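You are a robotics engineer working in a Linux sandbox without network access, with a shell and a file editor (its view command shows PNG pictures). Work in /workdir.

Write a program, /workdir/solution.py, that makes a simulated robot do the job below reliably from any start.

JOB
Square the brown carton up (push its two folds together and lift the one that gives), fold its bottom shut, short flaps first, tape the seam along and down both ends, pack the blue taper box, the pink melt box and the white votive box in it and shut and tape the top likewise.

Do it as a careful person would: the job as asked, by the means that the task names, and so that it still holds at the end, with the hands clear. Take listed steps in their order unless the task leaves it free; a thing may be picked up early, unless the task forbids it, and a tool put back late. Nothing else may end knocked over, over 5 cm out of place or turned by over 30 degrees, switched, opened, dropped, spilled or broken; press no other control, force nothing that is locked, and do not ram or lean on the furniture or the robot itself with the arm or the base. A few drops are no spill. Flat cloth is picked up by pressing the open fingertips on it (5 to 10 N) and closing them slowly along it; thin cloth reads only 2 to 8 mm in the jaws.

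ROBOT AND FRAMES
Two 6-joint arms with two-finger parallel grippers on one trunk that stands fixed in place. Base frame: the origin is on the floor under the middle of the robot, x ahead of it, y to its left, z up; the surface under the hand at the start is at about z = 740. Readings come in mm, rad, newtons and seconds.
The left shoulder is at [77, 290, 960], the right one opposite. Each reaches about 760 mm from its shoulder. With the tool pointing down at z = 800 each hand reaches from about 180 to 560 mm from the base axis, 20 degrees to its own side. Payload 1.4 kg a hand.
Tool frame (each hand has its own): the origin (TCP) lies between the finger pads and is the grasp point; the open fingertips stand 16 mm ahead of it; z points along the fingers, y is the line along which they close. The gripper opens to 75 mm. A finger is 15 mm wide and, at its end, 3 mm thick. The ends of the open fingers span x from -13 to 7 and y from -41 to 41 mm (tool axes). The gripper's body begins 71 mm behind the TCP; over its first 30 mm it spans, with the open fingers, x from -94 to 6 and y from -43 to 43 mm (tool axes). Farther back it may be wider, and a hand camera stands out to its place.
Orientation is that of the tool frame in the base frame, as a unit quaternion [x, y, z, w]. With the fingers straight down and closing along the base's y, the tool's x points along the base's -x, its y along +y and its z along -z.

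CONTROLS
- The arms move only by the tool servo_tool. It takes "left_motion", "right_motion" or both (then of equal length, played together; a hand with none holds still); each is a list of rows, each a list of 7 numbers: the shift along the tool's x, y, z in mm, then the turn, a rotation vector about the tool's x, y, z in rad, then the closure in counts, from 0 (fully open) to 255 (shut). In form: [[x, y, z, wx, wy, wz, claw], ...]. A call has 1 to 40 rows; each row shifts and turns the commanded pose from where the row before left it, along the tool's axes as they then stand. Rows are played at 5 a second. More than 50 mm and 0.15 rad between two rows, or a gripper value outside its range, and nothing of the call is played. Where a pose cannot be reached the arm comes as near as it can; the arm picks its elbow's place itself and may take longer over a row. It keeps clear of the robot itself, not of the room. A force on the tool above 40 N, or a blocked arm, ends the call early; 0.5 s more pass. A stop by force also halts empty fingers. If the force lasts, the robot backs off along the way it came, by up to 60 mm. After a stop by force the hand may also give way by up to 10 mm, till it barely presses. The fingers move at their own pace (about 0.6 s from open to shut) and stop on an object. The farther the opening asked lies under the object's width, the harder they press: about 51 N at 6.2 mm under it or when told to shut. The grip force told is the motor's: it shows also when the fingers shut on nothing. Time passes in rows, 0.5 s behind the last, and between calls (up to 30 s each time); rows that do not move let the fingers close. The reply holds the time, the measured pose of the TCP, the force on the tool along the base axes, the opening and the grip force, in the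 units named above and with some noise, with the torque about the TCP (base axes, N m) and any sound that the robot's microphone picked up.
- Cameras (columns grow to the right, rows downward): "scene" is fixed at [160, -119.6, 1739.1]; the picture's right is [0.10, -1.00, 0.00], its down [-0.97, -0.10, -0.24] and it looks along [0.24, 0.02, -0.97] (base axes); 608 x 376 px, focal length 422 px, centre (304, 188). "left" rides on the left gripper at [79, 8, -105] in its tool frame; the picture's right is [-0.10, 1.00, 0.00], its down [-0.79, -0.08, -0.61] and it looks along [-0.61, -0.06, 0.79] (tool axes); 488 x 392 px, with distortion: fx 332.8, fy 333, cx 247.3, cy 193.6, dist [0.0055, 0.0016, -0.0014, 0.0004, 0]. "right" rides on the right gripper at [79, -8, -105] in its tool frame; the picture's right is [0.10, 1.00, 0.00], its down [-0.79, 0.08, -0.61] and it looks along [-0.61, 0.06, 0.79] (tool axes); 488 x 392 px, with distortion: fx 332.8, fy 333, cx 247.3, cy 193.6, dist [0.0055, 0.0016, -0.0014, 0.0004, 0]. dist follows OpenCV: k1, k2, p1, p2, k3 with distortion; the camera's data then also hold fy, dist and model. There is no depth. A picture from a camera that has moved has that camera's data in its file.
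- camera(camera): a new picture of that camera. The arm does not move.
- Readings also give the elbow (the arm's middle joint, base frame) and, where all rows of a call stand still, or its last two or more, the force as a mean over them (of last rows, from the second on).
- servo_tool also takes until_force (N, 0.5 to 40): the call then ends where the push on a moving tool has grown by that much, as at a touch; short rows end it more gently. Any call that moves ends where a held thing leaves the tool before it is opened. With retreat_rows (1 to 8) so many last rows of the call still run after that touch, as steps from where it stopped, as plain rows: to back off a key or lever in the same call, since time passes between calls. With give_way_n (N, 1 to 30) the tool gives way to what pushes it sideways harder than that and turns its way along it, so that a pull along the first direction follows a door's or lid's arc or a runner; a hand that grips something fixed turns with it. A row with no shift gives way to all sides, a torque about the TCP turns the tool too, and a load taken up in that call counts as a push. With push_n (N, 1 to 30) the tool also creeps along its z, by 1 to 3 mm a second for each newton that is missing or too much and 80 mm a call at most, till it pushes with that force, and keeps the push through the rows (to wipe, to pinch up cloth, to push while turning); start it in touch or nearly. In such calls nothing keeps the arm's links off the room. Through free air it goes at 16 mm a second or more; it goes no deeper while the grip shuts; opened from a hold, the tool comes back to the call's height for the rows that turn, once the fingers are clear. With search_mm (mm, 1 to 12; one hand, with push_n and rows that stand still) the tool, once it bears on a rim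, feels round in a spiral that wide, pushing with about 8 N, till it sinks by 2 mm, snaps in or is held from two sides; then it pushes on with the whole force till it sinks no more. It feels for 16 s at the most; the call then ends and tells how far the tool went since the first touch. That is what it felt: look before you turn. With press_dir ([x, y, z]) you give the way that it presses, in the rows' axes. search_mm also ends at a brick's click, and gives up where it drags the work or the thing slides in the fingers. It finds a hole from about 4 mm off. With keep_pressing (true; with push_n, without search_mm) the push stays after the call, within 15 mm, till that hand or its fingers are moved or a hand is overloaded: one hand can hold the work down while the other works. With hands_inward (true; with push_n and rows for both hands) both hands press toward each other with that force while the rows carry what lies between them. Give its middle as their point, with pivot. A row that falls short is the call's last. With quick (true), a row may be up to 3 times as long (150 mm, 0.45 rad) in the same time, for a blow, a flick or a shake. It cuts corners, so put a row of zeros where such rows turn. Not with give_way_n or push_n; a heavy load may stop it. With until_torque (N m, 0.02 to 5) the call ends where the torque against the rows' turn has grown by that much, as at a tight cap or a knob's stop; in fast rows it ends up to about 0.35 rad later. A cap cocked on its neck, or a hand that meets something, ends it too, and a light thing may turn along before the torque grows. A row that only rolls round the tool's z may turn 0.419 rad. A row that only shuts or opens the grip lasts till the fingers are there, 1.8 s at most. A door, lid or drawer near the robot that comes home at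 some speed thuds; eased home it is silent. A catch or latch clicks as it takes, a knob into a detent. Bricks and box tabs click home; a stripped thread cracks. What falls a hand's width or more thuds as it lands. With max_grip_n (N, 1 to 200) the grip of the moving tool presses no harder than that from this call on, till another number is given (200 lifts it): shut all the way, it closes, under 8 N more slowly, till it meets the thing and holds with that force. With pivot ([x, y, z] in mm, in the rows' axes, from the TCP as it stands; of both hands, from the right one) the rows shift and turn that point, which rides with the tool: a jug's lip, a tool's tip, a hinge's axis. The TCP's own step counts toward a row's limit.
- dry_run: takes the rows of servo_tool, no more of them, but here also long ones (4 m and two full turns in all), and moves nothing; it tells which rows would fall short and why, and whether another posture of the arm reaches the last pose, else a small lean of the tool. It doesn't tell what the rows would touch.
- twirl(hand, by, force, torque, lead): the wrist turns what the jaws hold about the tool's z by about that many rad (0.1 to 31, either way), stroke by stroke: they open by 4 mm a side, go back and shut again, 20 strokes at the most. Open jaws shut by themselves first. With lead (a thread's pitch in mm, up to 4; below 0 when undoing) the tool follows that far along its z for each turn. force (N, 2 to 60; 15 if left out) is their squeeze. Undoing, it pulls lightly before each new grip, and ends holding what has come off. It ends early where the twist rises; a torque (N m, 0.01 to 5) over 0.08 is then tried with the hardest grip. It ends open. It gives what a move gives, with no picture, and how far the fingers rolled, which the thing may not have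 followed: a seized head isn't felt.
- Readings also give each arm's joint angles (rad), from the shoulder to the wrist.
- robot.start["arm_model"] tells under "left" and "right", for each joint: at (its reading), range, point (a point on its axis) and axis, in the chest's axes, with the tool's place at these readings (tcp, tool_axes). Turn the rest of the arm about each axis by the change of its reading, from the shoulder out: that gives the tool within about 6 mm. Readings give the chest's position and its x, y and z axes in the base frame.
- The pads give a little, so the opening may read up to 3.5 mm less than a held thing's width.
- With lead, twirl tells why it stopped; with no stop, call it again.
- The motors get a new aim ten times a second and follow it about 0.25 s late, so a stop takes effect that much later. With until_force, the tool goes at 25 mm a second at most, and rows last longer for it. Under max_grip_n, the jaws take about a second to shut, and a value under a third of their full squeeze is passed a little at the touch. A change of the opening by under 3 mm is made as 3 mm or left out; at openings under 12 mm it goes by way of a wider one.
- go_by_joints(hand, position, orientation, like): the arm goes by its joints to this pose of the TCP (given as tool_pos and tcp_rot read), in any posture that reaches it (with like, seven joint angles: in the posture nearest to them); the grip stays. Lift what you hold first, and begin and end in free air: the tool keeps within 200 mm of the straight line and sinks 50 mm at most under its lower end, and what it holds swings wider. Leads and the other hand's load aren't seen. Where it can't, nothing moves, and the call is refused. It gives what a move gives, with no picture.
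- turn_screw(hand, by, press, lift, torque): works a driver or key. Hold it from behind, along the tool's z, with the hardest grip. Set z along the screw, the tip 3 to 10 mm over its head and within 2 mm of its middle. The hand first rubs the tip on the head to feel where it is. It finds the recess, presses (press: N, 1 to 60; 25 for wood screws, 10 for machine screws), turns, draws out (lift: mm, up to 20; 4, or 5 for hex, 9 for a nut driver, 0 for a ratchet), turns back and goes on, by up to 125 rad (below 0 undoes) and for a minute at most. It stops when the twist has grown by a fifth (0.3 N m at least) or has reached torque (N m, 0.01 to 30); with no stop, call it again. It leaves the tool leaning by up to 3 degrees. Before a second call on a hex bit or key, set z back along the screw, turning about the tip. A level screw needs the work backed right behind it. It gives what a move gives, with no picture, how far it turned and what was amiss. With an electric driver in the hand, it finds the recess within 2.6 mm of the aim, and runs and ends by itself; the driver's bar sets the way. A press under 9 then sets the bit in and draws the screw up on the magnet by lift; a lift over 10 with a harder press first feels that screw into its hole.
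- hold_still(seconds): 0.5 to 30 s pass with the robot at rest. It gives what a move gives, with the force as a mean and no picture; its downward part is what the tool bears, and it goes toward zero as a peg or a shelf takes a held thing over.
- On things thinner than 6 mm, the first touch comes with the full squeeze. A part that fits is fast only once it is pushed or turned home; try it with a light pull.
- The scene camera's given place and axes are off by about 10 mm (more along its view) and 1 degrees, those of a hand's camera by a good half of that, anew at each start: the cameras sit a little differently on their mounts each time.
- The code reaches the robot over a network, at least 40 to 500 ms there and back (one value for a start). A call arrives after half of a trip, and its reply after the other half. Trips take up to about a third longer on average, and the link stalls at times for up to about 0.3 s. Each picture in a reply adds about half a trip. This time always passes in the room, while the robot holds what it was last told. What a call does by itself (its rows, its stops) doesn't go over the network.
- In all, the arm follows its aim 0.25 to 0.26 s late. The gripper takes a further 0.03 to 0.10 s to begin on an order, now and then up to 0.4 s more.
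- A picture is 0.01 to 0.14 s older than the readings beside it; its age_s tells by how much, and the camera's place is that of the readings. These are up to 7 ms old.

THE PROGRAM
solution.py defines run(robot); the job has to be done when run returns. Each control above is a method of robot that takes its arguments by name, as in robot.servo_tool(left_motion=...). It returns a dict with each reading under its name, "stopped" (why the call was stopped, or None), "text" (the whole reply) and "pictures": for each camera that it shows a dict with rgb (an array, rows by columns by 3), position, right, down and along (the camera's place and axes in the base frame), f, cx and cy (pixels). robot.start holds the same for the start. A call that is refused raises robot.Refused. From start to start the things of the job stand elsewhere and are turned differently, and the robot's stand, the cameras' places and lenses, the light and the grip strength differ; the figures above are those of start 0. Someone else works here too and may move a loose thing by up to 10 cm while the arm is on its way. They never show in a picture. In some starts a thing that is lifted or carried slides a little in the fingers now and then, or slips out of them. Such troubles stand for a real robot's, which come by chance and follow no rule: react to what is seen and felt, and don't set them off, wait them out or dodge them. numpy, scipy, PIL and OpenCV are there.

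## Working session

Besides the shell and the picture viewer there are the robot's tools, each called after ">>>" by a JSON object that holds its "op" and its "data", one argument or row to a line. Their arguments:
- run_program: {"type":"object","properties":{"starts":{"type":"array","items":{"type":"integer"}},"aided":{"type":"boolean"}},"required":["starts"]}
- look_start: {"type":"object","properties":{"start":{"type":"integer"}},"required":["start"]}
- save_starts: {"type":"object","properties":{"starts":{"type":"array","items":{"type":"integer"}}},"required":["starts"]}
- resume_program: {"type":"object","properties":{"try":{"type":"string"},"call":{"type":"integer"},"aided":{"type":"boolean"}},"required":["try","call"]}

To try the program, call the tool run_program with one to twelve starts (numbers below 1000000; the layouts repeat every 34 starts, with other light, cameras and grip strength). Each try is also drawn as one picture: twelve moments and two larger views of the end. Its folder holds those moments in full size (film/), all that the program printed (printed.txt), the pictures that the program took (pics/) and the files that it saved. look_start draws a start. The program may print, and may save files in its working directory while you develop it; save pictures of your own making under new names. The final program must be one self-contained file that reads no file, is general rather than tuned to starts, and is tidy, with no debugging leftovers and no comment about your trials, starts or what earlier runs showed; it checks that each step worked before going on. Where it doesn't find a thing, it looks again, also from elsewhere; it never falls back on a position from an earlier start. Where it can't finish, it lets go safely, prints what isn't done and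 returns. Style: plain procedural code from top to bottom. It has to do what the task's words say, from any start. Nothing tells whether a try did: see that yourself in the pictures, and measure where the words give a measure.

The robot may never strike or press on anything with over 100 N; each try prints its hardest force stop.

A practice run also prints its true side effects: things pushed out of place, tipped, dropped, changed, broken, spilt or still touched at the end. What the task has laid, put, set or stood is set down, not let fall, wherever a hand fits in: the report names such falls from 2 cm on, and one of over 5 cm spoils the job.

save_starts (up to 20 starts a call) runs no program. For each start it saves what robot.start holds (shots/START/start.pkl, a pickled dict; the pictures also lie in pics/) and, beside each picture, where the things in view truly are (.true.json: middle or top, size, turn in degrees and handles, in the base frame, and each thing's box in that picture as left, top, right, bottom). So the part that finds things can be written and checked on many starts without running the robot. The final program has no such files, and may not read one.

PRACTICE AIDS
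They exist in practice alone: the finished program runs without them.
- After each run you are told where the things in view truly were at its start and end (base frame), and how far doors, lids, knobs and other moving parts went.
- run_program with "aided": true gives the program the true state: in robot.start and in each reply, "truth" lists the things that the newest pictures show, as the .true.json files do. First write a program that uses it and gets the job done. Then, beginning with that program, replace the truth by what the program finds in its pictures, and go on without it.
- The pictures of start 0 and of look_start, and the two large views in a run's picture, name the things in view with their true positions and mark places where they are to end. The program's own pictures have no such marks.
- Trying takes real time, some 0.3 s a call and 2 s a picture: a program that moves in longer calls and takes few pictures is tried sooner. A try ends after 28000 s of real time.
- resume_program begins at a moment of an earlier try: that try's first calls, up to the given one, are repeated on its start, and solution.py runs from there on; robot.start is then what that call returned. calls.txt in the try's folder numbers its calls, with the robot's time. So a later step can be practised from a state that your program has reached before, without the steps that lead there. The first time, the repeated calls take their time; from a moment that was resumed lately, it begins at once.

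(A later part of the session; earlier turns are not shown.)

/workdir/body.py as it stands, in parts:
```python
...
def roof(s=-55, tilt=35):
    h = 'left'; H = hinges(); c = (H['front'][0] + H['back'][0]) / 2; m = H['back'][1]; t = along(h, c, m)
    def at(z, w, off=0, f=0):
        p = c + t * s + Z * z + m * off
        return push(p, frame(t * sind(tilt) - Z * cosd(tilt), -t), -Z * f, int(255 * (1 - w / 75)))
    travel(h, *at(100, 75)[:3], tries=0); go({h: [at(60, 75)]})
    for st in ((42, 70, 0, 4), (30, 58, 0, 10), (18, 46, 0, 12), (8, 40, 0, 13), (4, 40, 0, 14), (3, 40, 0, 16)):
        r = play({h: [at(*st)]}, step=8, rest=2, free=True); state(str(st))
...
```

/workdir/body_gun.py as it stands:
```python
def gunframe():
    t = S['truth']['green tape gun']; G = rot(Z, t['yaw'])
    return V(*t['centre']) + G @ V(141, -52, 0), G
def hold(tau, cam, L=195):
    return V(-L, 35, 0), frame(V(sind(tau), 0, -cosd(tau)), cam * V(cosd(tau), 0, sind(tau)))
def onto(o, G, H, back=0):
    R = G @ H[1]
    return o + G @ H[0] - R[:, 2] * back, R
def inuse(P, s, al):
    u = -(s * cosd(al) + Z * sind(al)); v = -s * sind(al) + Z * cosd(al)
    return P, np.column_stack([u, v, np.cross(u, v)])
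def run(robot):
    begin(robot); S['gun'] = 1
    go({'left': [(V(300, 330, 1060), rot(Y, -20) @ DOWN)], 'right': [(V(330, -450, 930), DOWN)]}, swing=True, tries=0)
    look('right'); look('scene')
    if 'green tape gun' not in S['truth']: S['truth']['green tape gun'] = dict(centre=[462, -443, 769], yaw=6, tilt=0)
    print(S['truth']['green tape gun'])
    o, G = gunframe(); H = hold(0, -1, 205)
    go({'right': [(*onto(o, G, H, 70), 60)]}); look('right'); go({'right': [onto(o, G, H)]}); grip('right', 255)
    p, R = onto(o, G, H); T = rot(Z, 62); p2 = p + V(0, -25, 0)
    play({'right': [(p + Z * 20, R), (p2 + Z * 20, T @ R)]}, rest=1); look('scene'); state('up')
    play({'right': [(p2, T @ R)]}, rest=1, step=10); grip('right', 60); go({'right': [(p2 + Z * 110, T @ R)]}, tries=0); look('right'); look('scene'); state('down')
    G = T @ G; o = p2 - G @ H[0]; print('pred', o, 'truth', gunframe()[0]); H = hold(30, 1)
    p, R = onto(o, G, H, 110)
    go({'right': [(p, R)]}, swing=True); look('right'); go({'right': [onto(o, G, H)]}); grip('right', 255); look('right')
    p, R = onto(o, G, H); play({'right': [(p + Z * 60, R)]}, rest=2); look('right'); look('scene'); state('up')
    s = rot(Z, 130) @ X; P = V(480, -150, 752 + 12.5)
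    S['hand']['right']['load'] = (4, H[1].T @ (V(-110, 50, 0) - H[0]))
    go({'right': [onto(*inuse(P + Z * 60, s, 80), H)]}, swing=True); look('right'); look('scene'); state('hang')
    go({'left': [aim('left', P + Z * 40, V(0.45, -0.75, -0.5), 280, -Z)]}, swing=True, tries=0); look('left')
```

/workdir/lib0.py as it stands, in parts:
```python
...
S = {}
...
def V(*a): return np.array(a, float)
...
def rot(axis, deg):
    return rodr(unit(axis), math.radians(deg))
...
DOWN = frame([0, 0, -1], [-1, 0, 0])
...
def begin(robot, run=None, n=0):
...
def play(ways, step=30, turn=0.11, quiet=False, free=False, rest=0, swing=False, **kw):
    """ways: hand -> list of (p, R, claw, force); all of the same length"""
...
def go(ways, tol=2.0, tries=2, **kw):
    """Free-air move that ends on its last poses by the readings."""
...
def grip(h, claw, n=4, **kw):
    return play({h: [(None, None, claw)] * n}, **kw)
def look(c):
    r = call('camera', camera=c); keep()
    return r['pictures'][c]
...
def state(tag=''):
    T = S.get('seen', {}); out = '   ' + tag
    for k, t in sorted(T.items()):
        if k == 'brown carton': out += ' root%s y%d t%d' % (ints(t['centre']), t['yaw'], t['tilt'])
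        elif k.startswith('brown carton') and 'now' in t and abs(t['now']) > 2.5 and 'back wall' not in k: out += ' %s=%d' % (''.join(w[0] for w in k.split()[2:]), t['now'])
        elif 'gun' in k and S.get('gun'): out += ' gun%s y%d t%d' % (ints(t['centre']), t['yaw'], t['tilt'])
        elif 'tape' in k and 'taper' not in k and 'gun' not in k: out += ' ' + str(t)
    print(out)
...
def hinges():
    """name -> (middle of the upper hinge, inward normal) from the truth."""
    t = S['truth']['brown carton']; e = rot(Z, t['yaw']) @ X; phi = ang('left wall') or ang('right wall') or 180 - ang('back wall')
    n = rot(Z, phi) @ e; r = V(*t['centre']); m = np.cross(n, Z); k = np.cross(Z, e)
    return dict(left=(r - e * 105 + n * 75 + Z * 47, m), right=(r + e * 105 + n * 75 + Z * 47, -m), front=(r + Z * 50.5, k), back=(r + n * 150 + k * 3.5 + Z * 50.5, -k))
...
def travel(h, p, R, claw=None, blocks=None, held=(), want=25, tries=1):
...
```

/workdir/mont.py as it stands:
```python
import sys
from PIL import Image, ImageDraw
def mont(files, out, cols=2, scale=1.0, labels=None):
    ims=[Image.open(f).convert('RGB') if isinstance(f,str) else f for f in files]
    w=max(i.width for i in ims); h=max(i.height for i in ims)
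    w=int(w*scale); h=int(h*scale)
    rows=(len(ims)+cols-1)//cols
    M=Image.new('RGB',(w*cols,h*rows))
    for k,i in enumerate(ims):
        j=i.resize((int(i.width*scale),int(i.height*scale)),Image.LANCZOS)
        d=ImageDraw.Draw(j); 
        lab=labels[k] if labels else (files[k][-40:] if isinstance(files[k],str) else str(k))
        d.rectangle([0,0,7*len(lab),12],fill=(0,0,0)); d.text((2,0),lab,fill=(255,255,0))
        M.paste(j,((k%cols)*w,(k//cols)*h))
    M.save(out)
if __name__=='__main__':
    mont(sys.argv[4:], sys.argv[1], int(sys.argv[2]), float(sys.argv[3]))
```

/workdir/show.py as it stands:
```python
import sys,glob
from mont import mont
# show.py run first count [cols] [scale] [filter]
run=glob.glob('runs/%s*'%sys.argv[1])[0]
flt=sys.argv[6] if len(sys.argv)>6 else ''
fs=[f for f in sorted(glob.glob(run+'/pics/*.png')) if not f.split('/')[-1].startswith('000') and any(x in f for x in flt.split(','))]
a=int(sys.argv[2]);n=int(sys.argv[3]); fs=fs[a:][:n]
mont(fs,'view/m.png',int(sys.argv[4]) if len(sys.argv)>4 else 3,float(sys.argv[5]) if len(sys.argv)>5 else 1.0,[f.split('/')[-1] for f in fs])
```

>>> {"op": "resume_program", "data": {
  "try": "runs/045_start18",
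  "call": 86,
  "aided": true
}}

```text
start 18: the program ran to its end; ended at 246 s after 26 calls; force stops 0; side effects: carton back bottom is still touched; carton front bottom is still touched; picture: runs/046_start18/film.png
truly, at the start (base frame, mm): brown carton middle [428.0, -55.0, 742.0], turned -90.0 degrees; blue taper box middle [398.0, 200.0, 753.0], turned 2.0 degrees; brown carton inside top [383.0, -55.0, 818.0], turned -90.0 degrees; pink melt box middle [396.0, 118.0, 757.0], turned 5.0 degrees; white votive box middle [628.0, 174.0, 760.0], turned -110.0 degrees; purple wax rosette middle [398.0, 336.0, 766.0], turned 132.0 degrees; teal wax rosette middle [458.0, 336.0, 766.0], turned -154.0 degrees; brown carton front bottom flap middle [339.0, -55.0, 742.0], turned to 0.0 degrees (shut 90.0, open 0.0); brown carton left bottom flap middle [343.0, -25.0, 748.0], turned to 0.0 degrees (shut 90.0, open 0.0); pink wax bloom middle [398.0, 394.0, 766.0], turned 95.0 degrees; brown carton back bottom flap middle [339.0, -205.0, 751.0], turned to 0.0 degrees (shut 90.0, open 0.0); plant board middle [458.0, 365.0, 750.0], turned -90.0 degrees; tall wax cactus middle [518.0, 365.0, 782.0], turned -117.0 degrees; brown carton left wall middle [428.0, -25.0, 748.0], turned to 2.0 degrees (shut 90.0, open 0.0); brown carton back wall middle [428.0, -205.0, 751.0], turned to 178.0 degrees (shut 90.0, open 0.0); brown carton left top flap middle [513.0, -25.0, 748.0], turned to 0.0 degrees (shut 90.0, open 0.0)
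truly, at the end (base frame, mm): brown carton middle [550.0, -56.0, 866.0], turned 124.0 degrees; blue taper box middle [398.0, 200.0, 753.0], turned 2.0 degrees; brown carton inside top [486.0, -99.0, 911.0], turned 124.0 degrees; pink melt box middle [393.0, 131.0, 757.0], turned 7.0 degrees; white votive box middle [628.0, 174.0, 760.0], turned -110.0 degrees; brown carton right bottom flap middle [448.0, -42.0, 913.0], turned to 90.0 degrees (shut 90.0, open 0.0); brown carton right wall middle [426.0, -10.0, 866.0], turned to 90.0 degrees (shut 90.0, open 0.0); brown carton back bottom flap middle [454.0, -121.0, 917.0], turned to 90.3 degrees (shut 90.0, open 0.0); brown carton front bottom flap middle [518.0, -77.0, 919.0], turned to 87.7 degrees (shut 90.0, open 0.0); brown carton back wall middle [423.0, -142.0, 866.0], turned to 90.0 degrees (shut 90.0, open 0.0); brown carton left bottom flap middle [525.0, -156.0, 913.0], turned to 90.0 degrees (shut 90.0, open 0.0); brown carton right top flap middle [427.0, -10.0, 781.0], turned to -0.0 degrees (shut 90.0, open 0.0); brown carton back top flap middle [422.0, -142.0, 778.0], turned to -0.4 degrees (shut 90.0, open 0.0); brown carton left wall middle [546.0, -187.0, 866.0], turned to 90.0 degrees (shut 90.0, open 0.0); brown carton front top flap middle [549.0, -56.0, 778.0], turned to 1.3 degrees (shut 90.0, open 0.0); brown carton left top flap middle [546.0, -187.0, 781.0], turned to 0.0 degrees (shut 90.0, open 0.0)
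truly, parts that move: brown carton front bottom flap turns from 90 (shut) to 0 (open) degrees: 0 at the start, 0 to 90.3 on the way, 87.7 at the end; brown carton left bottom flap turns from 90 (shut) to 0 (open) degrees: 0 at the start, 0 to 147.1 on the way, 90 at the end; brown carton back bottom flap turns from 90 (shut) to 0 (open) degrees: 0 at the start, -26.7 to 90.3 on the way, 90.3 at the end; brown carton left wall turns from 90 (shut) to 0 (open) degrees: 2 at the start, 2 to 90 on the way, 90 at the end; brown carton back wall turns from 90 (shut) to 0 (open) degrees: 178 at the start, 90 to 178 on the way, 90 at the end; brown carton left top flap turns from 90 (shut) to 0 (open) degrees: 0 at the start, 0 to 0 on the way, 0 at the end; brown carton right bottom flap turns from 90 (shut) to 0 (open) degrees: -0 at the start, -0 to 143.6 on the way, 90 at the end; brown carton back top flap turns from 90 (shut) to 0 (open) degrees: 0 at the start, -4.2 to 4.6 on the way, -0.4 at the end
    root(526,-55,866) y127 t90 bbf=-10 fbf=49 lbf=88 lw=87 rbf=84 rw=87
   back root(526,-55,866) y127 t90 bbf=-10 fbf=49 lbf=88 lw=87 rbf=84 rw=87
   (-2,76,33) e(-3,0,1) F(3,-5,11) root(529,-53,866) y127 t90 bbf=-12 fbf=49 lbf=88 lw=87 rbf=84 rw=87
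   (16,74,33) e(-3,0,3) F(-5,0,10) root(532,-51,866) y127 t90 btf=-4 fbf=49 ftf=3 lbf=88 lw=87 rbf=84 rw=87
   (34,68,33) e(7,3,5) F(-7,2,9) root(533,-51,866) y127 t90 bbf=18 btf=-4 fbf=47 ftf=3 lbf=88 lw=88 rbf=85 rw=88
   (49,58,33) e(14,8,-18) F(0,1,10) root(522,-55,866) y127 t90 bbf=59 btf=4 fbf=50 lbf=87 lw=89 rbf=87 rw=89
   (62,44,33) e(1,1,-3) F(-5,3,5) root(522,-55,866) y127 t90 bbf=59 btf=4 fbf=51 lbf=87 lw=89 rbf=87 rw=89
   (71,28,33) e(-10,-6,0) F(-3,2,8) root(522,-55,866) y127 t90 bbf=69 btf=3 fbf=67 lbf=88 lw=89 rbf=88 rw=89
   (49,9,28) e(-11,-5,9) F(-5,-1,7) root(527,-51,866) y127 t90 bbf=70 fbf=67 ftf=5 lbf=88 lw=89 rbf=88 rw=89
   (50,-1,20) e(-13,-7,7) F(2,-2,12) root(526,-52,866) y127 t90 bbf=90 fbf=69 ftf=4 lbf=90 lw=89 rbf=90 rw=89
   free root(535,-47,866) y125 t90 bbf=46 fbf=49 lbf=87 lw=89 rbf=86 rw=89
#106 L (434,-36,970) e(-6,6,-5) r(2,1,0) F(6,-3,3) w70 
   (42, 70, 0, 4) root(537,-46,866) y124 t90 bbf=54 fbf=54 lbf=87 lw=89 rbf=87 rw=89
#107 L (434,-36,958) e(-7,5,-8) r(2,2,0) F(3,-1,8) w58 
   (30, 58, 0, 10) root(538,-46,866) y124 t90 bbf=70 fbf=70 lbf=88 lw=89 rbf=88 rw=89
#108 L (434,-36,946) e(-6,7,-3) r(1,2,0) F(-1,1,8) w46 
   (18, 46, 0, 12) root(539,-46,866) y124 t90 bbf=79 fbf=78 lbf=89 lw=89 rbf=89 rw=89
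#109 L (434,-36,936) e(-7,5,-3) r(2,2,0) F(-2,2,15) w39 
   (8, 40, 0, 13) root(539,-46,866) y124 t90 bbf=90 fbf=88 lbf=90 lw=89 rbf=90 rw=89
#110 L (434,-36,932) e(-6,6,1) r(1,1,0) F(-1,1,17) w40 
   (4, 40, 0, 14) root(539,-46,866) y124 t90 bbf=90 fbf=88 lbf=90 lw=89 rbf=90 rw=89
#111 L (434,-36,931) e(4,-4,1) r(0,0,0) F(-8,7,16) w40 
   (3, 40, 0, 16) root(550,-56,866) y124 t90 bbf=90 fbf=87 lbf=90 lw=90 rbf=90 rw=90
    root(550,-56,866) y124 t90 bbf=90 fbf=87 lbf=90 lw=90 rbf=90 rw=90
```

View /workdir/runs/046_start18/film.png

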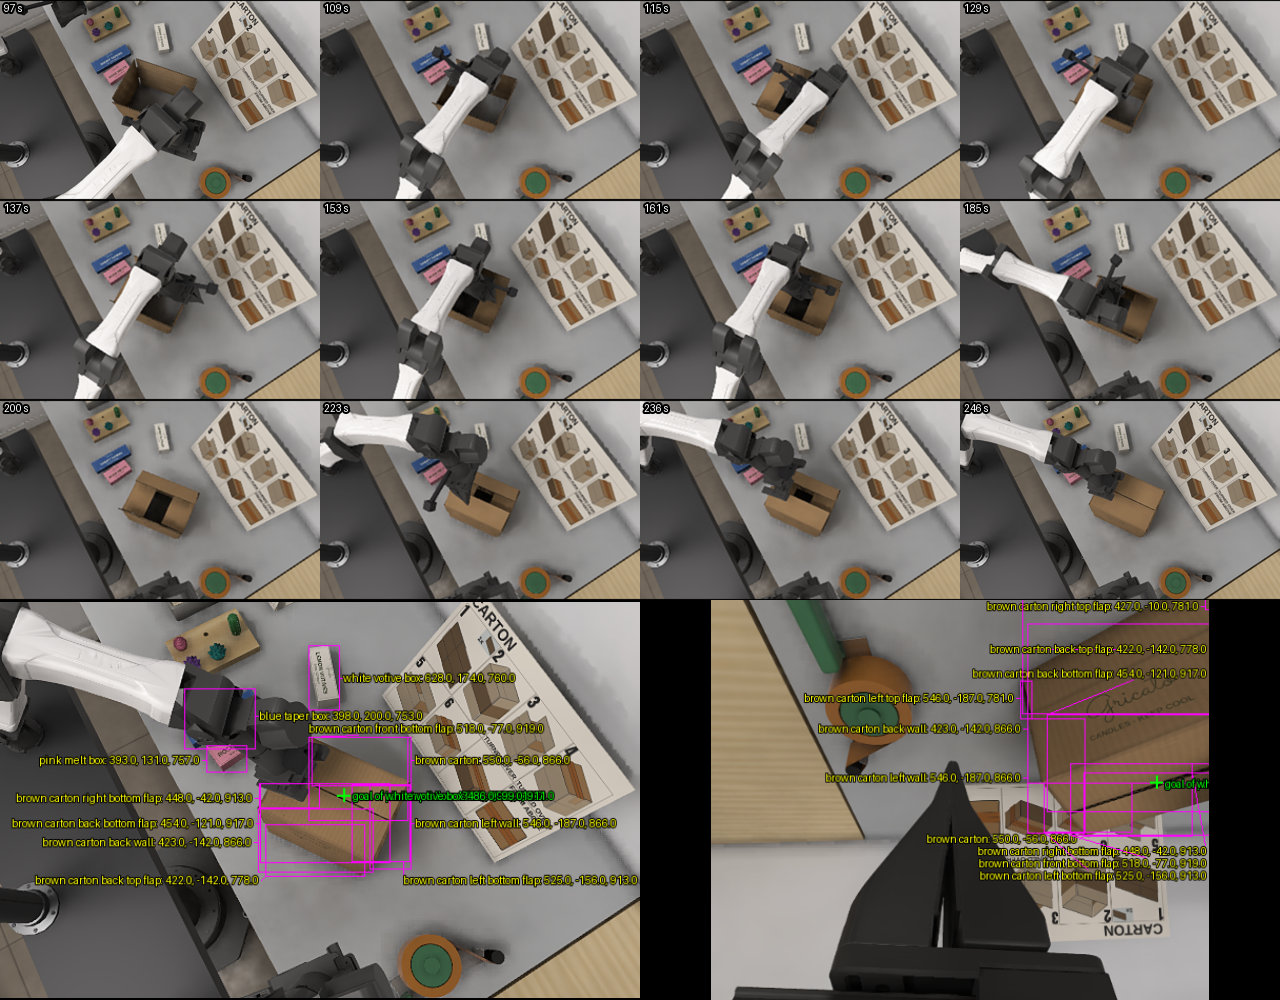

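```bash
cd /workdir
cp body.py body_flaps2.py; cat t2.py | head -50; grep -v '^truly' runs/035_start18/printed.txt | head -30 | cut -c1-160; tail -30 runs/036_start18/solution.py
```

```text
from kin import *
import sys
M,d=load(0)
X,Y,Z=np.eye(3)
cd=lambda a:math.cos(math.radians(a)); sd=lambda a:math.sin(math.radians(a))
def sol(h,p,R,seeds):
    m=M[h]; b=(None,1e9)
    for seed in seeds:
        r=ik(m,p,R,seed,30)
        if r[1]<b[1]: b=r
        if b[1]<1: break
    return b
def gunpose(P,s,al,tau,cam,L=190):
    u=-(s*cd(al)+Z*sd(al)); v=-s*sd(al)+Z*cd(al); w=np.cross(u,v)
    return P-u*L+v*35, frame(-w*cd(tau)+u*sd(tau),cam*(u*cd(tau)+w*sd(tau)))
seeds=[np.radians([0,30,70,40,130,90]),np.radians([0,30,70,40,130,-90]),np.radians([0,30,70,0,90,0])]
for c in ((420,-60),(460,-130),(460,-200)):
 for cam in (-1,1):
  for tau in (20,45,65):
    for ang in ((-15,0,15,30) if cam<0 else (-90,-60,-30,0)):
        s=-rot(Z,ang)@X; out=''
        for top in (925,850):
            C=np.array([*c,top]); 
            for P,al in ((C-s*121-Z*50,85),(C-s*110+Z*12,80),(C+s*110+Z*12,45),(C+s*121-Z*55,40),(C+s*121-Z*55,70)):
                q,e=sol('right',*gunpose(P,s,al,tau,cam),seeds)
                out+=' %3d'%margin(M['right'],q) if e<1 else '   .'
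            out+=' |'
        if out.count('.')<=4: print(c,'cam',cam,'tau',tau,'ang %3d'%ang,out)
   above root(428,-55,742) y-90 t0 gun(499,-175,918) y-2 t91
#45 R (480,-150,963) e(-1,-1,-1) r(0,1,0) F(-1,0,11) w52 
   press root(428,-55,742) y-90 t0 gun(501,-175,907) y3 t91
#47 R (448,-112,963) e(7,-4,2) r(-1,-1,-1) F(4,-1,8) w52 
   drag root(428,-55,742) y-90 t0 gun(479,-145,909) y-27 t91
#49 R (416,-74,963) e(5,0,2) r(0,-1,0) F(4,0,6) w52 
   drag root(428,-55,742) y-90 t0 gun(447,-103,908) y-18 t92
['brown carton', 'blue taper box', 'brown carton inside', 'pink melt box', 'white votive box', 'green tape gun', 'brown carton left wall', 'brown carton left to
    p = hinge + d * r + t * s
    return p, frame(-d * cosd(skew) + t * sind(skew), -t)
def park(h):
    sg = 1 if h == 'left' else -1
    q = S['hand'][h]['q'].copy(); q[1] -= 0.15
    go({h: [fk(h, q)[:2], (V(300, 330 * sg, 1060), rot(Y, -20) @ DOWN)]}, swing=True, tries=0)
def along(h, hinge, m):
    t = np.cross(Z, m)
    return t if t @ (hinge - S['arm'][h]['pt'][0]) > 0 else -t
def gunframe():
    t = S['truth']['green tape gun']; G = rot(Z, t['yaw'])
    return V(*t['centre']) + G @ V(141, -52, 0), G
def hold(tau, cam, L=195):
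    return V(-L, 35, 0), frame(V(sind(tau), 0, -cosd(tau)), cam * V(cosd(tau), 0, sind(tau)))
def onto(o, G, H, back=0):
    R = G @ H[1]
    return o + G @ H[0] - R[:, 2] * back, R
def inuse(P, s, al):
    u = -(s * cosd(al) + Z * sind(al)); v = -s * sind(al) + Z * cosd(al)
    return P, np.column_stack([u, v, np.cross(u, v)])

def run(robot):
    begin(robot, '035_start18', 51); S['gun'] = 1
    H = hold(30, 1); s = rot(Z, 130) @ X; P = V(480, -150, 752 + 12.5)
    def at(d, z, al=80, f=0):
        p, R = onto(*inuse(P + s * d + Z * z, s, al), H)
        return p, R, None, (-Z * f, H[1].T @ -H[0])
    play({'right': [at(130, 0, 40, f=10)]}, step=8, rest=2); look('scene'); look('left'); state('drag')
    for z in (15, 40, 80):
        play({'right': [at(130, z, 40)]}, step=5, rest=2); look('scene'); look('left'); state('lift')
```

```bash
cd /workdir; ls runs/034_start18/pics | head -40; ls runs/037_start18/pics | head -30; ls view | head -50
```

```text
000_left.json
000_left.png
000_right.json
000_right.png
000_scene.json
000_scene.png
002_right.json
002_right.png
003_scene.json
003_scene.png
007_right.json
007_right.png
015_scene.json
015_scene.png
020_right.json
020_right.png
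021_scene.json
021_scene.png
025_right.json
025_right.png
031_right.json
031_right.png
033_right.json
033_right.png
034_scene.json
034_scene.png
039_right.json
039_right.png
040_scene.json
040_scene.png
042_left.json
042_left.png
023_scene.json
023_scene.png
026_right.json
026_right.png
031_right.json
031_right.png
037_right.json
037_right.png
042_right.json
042_right.png
card.png
m.png
m1.png
m2.png
```

View /workdir/view/card.png

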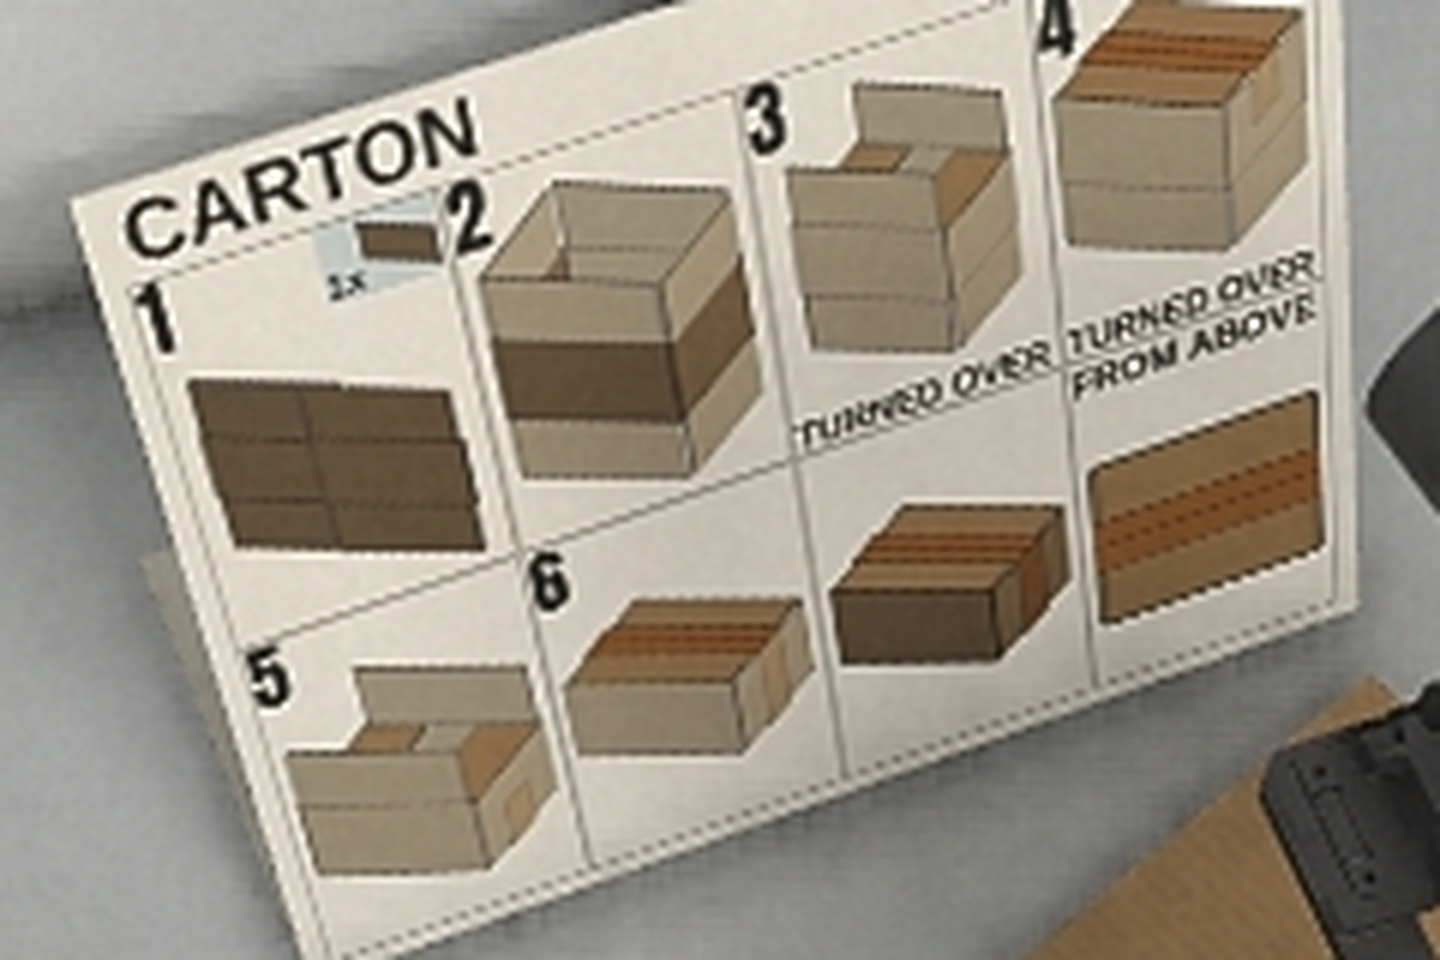

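```bash
cd /workdir; python mont.py view/m.png 2 1.5 runs/034_start18/pics/002_right.png runs/034_start18/pics/042_left.png runs/034_start18/pics/025_right.png runs/034_start18/pics/039_right.png
```

```text
(no output)
```

View /workdir/view/m.png

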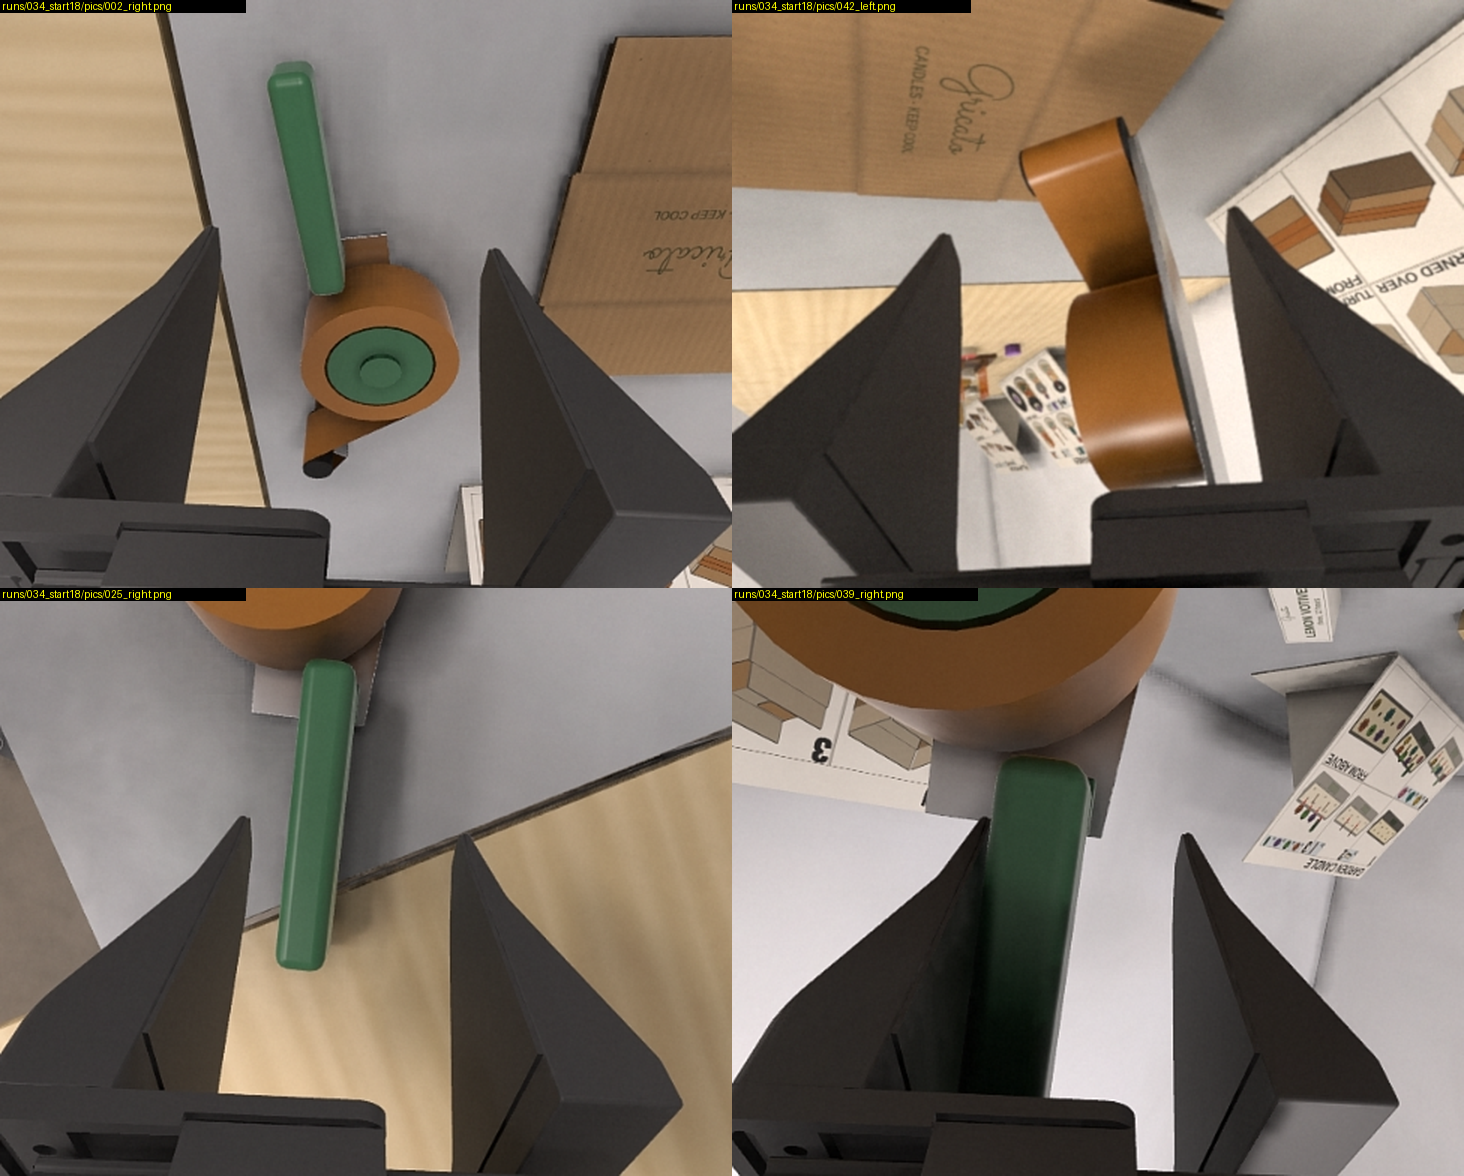

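```bash
cd /workdir; cp body_flaps2.py lib_flaps.py; python - <<'E'
s=open('lib_flaps.py').read(); s=s[:s.index('def run(robot)')]
g=open('body_gun.py').read(); g=g[:g.index('def run(robot)')]
g=g.replace("""def hold(tau, cam, L=195):
    return V(-L, 35, 0),""","""def hold(tau, cam, L=195, up=0):
    return V(-L, 35, up),""")
open('lib1.py','w').write(s+g)
E
rm lib_flaps.py
cat > mk.sh <<'E'
cat lib0.py lib1.py body.py > solution.py && python mock.py "$@" | grep -E -A6 'MOCK|UNREACH|Error|TRAVEL' | cut -c1-200 | tail -12
E
cat > body.py <<'E'
def run(robot):
    begin(robot, '046_start18', 110); S['lenient'] = 1; S['gun'] = 1
    h = 'right'
    travel(h, V(330, -450, 930), DOWN, 60, tries=0); look('right')
    o, G = gunframe(); H = hold(0, -1, 205)
    go({h: [onto(o, G, H, 70)]}); go({h: [onto(o, G, H)]}); grip(h, 255, quiet=True)
    p, R = onto(o, G, H); T = rot(Z, 62); p2 = p + V(0, -25, 0)
    play({h: [(p + Z * 20, R), (p2 + Z * 20, T @ R)]}, rest=1, quiet=True)
    play({h: [(p2, T @ R)]}, rest=1, step=10, quiet=True); grip(h, 60, quiet=True); go({h: [(p2 + Z * 110, T @ R)]}, tries=0); look('right'); state('down')
    o, G = gunframe(); H = hold(20, 1, 210, 6)
    go({h: [onto(o, G, H, 110)]}, swing=True); go({h: [onto(o, G, H)]}); grip(h, 255); look('right')
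    S['hand'][h]['load'] = (4, H[1].T @ (V(-110, 50, 0) - H[0]))
    p, R = onto(o, G, H); play({h: [(p + Z * 100 - Y * 20, R)]}, rest=2); look('right'); state('up')
    K = hinges(); c = (K['front'][0] + K['back'][0]) / 2; s = np.cross(K['front'][1], Z); s *= np.sign(s[1]); print(c, s * 100)
    def at(d, z, al, fs=0, fd=0):
        p, R = onto(*inuse(c + s * d + Z * z, s, al), H)
        return p, R, None, (s * fs - Z * fd, H[1].T @ -H[0])
    go({h: [at(-160, -20, 85)]}, swing=True, tries=0); go({h: [at(-135, -55, 85)]}); look('scene'); look('left'); look('right'); state('ready')
    W = -107 - 12.5
    for st in ((W, -55, 85, 2), (W, -55, 85, 6), (W, -30, 85, 6, -2), (W, -5, 85, 6, -2), (-116, 10, 85, 6, 3), (-105, 14.5, 85, 4, 8), (-70, 14.5, 80, 4, 10), (-30, 14.5, 80, 4, 10)):
        play({h: [at(*st)]}, step=6, rest=2); look('scene'); look('left'); state(str(st))
E
sh mk.sh 046 110
```

```text
UNREACHABLE end right [ 357.7 -471.1  878.4] [ 34.    3.6 -94. ] e 59 [-42.5   3.7 131.7  31.   75.1 116.9]
h]) for h in hs}
                                                    ~~~~~^^^^^^^^^^^^^^^^^^^^^^
  File "/workdir/solution.py", line 49, in solve
    print('UNREACHABLE end', h, p, R[:, 2] * 100, 'e %.0f' % e, np.degrees(q)); raise RuntimeError('unreachable')
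                                                                                ^^^^^^^^^^^^^^^^^^^^^^^^^^^^^^^^^
RuntimeError: unreachable
```

```bash
cd /workdir; python - <<'E'
s=open('body.py').read()
s=s.replace("    o, G = gunframe(); H = hold(20, 1, 210, 6)\n","    G = T @ G; o = p2 - G @ H[0]\n    if S['truth']['green tape gun']['yaw'] > 30: o, G = gunframe()\n    H = hold(20, 1, 210, 6)\n")
open('body.py','w').write(s)
E
sh mk.sh 046 110
```

```text
MOCK OK, time 54
```

>>> {"op": "resume_program", "data": {
  "try": "runs/046_start18",
  "call": 110,
  "aided": true
}}

```text
start 18: the program ran to its end; ended at 318 s after 52 calls; force stops 0; side effects: carton back bottom is still touched; tape gun is still touched; picture: runs/047_start18/film.png
truly, at the start (base frame, mm): brown carton middle [428.0, -55.0, 742.0], turned -90.0 degrees; blue taper box middle [398.0, 200.0, 753.0], turned 2.0 degrees; brown carton inside top [383.0, -55.0, 818.0], turned -90.0 degrees; pink melt box middle [396.0, 118.0, 757.0], turned 5.0 degrees; white votive box middle [628.0, 174.0, 760.0], turned -110.0 degrees; purple wax rosette middle [398.0, 336.0, 766.0], turned 132.0 degrees; teal wax rosette middle [458.0, 336.0, 766.0], turned -154.0 degrees; brown carton front bottom flap middle [339.0, -55.0, 742.0], turned to 0.0 degrees (shut 90.0, open 0.0); brown carton left bottom flap middle [343.0, -25.0, 748.0], turned to 0.0 degrees (shut 90.0, open 0.0); pink wax bloom middle [398.0, 394.0, 766.0], turned 95.0 degrees; brown carton back bottom flap middle [339.0, -205.0, 751.0], turned to 0.0 degrees (shut 90.0, open 0.0); plant board middle [458.0, 365.0, 750.0], turned -90.0 degrees; tall wax cactus middle [518.0, 365.0, 782.0], turned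 -117.0 degrees; brown carton left wall middle [428.0, -25.0, 748.0], turned to 2.0 degrees (shut 90.0, open 0.0); brown carton back wall middle [428.0, -205.0, 751.0], turned to 178.0 degrees (shut 90.0, open 0.0); brown carton left top flap middle [513.0, -25.0, 748.0], turned to 0.0 degrees (shut 90.0, open 0.0)
truly, at the end (base frame, mm): brown carton middle [542.0, -45.0, 866.0], turned 124.0 degrees; blue taper box middle [398.0, 200.0, 753.0], turned 2.0 degrees; pink melt box middle [393.0, 131.0, 757.0], turned 7.0 degrees; white votive box middle [628.0, 174.0, 760.0], turned -110.0 degrees; brown carton right bottom flap middle [440.0, -31.0, 913.0], turned to 90.0 degrees (shut 90.0, open 0.0); brown carton right wall middle [419.0, 0.0, 866.0], turned to 90.2 degrees (shut 90.0, open 0.0); brown carton back bottom flap middle [446.0, -110.0, 917.0], turned to 90.3 degrees (shut 90.0, open 0.0); brown carton front bottom flap middle [510.0, -66.0, 918.0], turned to 88.4 degrees (shut 90.0, open 0.0); green tape gun middle [477.0, -115.0, 1069.0], turned 141.0 degrees; brown carton back wall middle [415.0, -131.0, 866.0], turned to 89.8 degrees (shut 90.0, open 0.0); brown carton left bottom flap middle [516.0, -145.0, 913.0], turned to 90.0 degrees (shut 90.0, open 0.0); brown carton back top flap middle [414.0, -132.0, 778.0], turned to -1.9 degrees (shut 90.0, open 0.0); brown carton left wall middle [538.0, -177.0, 866.0], turned to 90.2 degrees (shut 90.0, open 0.0); carton leaflet middle [817.0, -130.0, 873.0], turned -90.0 degrees; teal wax rosette middle [458.0, 336.0, 766.0], turned -154.0 degrees; purple wax rosette middle [398.0, 336.0, 766.0], turned 132.0 degrees
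truly, parts that move: brown carton front bottom flap turns from 90 (shut) to 0 (open) degrees: 0 at the start, 0 to 88.4 on the way, 88.4 at the end; brown carton left bottom flap turns from 90 (shut) to 0 (open) degrees: 0 at the start, 0 to 90 on the way, 90 at the end; brown carton back bottom flap turns from 90 (shut) to 0 (open) degrees: 0 at the start, -12.6 to 90.3 on the way, 90.3 at the end; brown carton left wall turns from 90 (shut) to 0 (open) degrees: 2 at the start, 2 to 90.2 on the way, 90.2 at the end; brown carton back wall turns from 90 (shut) to 0 (open) degrees: 178 at the start, 89.8 to 178 on the way, 89.8 at the end; brown carton left top flap turns from 90 (shut) to 0 (open) degrees: 0 at the start, 0 to 0 on the way, 0 at the end; brown carton right bottom flap turns from 90 (shut) to 0 (open) degrees: 84.9 at the start, 84.9 to 90 on the way, 90 at the end; brown carton right wall turns from 90 (shut) to 0 (open) degrees: 87.6 at the start, 87.6 to 90.2 on the way, 90.2 at the end
   down root(539,-46,866) y124 t90 bbf=90 fbf=88 lbf=90 lw=90 rbf=90 rw=90 gun(402,-417,769) y63 t0
#129 R (386,-486,775) e(-2,4,-2) r(0,0,0) F(1,-3,0) w22 
#131 R (386,-506,875) e(-1,2,-7) r(1,0,0) F(2,0,-7) w22 
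   up root(540,-46,866) y124 t90 bbf=90 fbf=88 lbf=90 lw=90 rbf=90 rw=90 gun(411,-440,863) y59 t4
[476.4 -88.9 916.5] [-55.9  82.9   0. ]
   ready root(540,-46,866) y124 t90 bbf=90 fbf=88 lbf=90 lw=90 rbf=90 rw=90 gun(571,-233,1001) y51 t91
#139 R (547,-205,1074) e(4,-7,6) r(-1,-2,-2) F(8,-3,-2) w22 
   (-119.5, -55, 85, 2) root(540,-46,866) y124 t90 bbf=90 fbf=88 lbf=90 lw=90 rbf=90 rw=90 gun(567,-230,1004) y-15 t92
#142 R (547,-205,1074) e(3,-3,6) r(-1,-2,-1) F(10,-6,-3) w22 
   (-119.5, -55, 85, 6) root(540,-46,866) y124 t90 bbf=90 fbf=88 lbf=90 lw=90 rbf=90 rw=90 gun(567,-229,1005) y-21 t92
#145 R (547,-205,1099) e(4,-1,13) r(0,-3,-1) F(4,-6,-8) w22 heard: rip
   (-119.5, -30, 85, 6, -2) root(540,-46,866) y124 t90 bbf=90 fbf=88 lbf=90 lw=90 rbf=90 rw=90 gun(569,-226,1036) y-7 t93
#148 R (547,-205,1124) e(-22,43,15) r(9,4,6) F(1,0,-3) w22 heard: rip
   (-119.5, -5, 85, 6, -2) root(540,-46,866) y124 t90 bbf=90 fbf=88 lw=90 rbf=90 rw=90 gun(534,-165,1063) y115 t93
#151 R (546,-202,1139) e(-34,41,-9) r(10,10,5) F(-3,0,-5) w22 heard: snap, rip
   (-116, 10, 85, 6, 3) root(540,-46,866) y124 t90 bbf=90 fbf=88 lw=90 rbf=90 rw=90 gun(514,-164,1056) y134 t88
#154 R (539,-193,1143) e(-30,33,-14) r(9,10,4) F(6,-1,4) w22 
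   (-105, 14.5, 85, 4, 8) root(540,-46,866) y124 t90 bbf=90 fbf=88 lw=90 rbf=90 rw=90 gun(511,-163,1056) y136 t88
#157 R (509,-149,1144) e(-29,27,-4) r(7,7,5) F(3,-2,10) w22 
   (-70, 14.5, 80, 4, 10) root(540,-46,866) y124 t90 bbf=90 fbf=88 lbf=90 lw=90 rbf=90 rw=90 gun(490,-132,1067) y134 t89
#160 R (487,-115,1144) e(-22,16,-1) r(6,6,2) F(3,-4,11) w22 
   (-30, 14.5, 80, 4, 10) root(542,-45,866) y124 t90 bbf=90 fbf=88 lbf=90 lw=90 rbf=90 rw=90 gun(477,-115,1069) y141 t89
```

```bash
cd /workdir; ls runs/047_start18/pics | grep png | tr '\n' ' '; python show.py 047 0 12 4 0.9 left
```

```text
147_right.png 158_right.png 167_right.png 169_right.png 174_scene.png 175_left.png 176_right.png 178_scene.png 179_left.png 181_scene.png 182_left.png 184_scene.png 185_left.png 187_scene.png 188_left.png 190_scene.png 191_left.png 193_scene.png 194_left.png 196_scene.png 197_left.png 199_scene.png 200_left.png 
```

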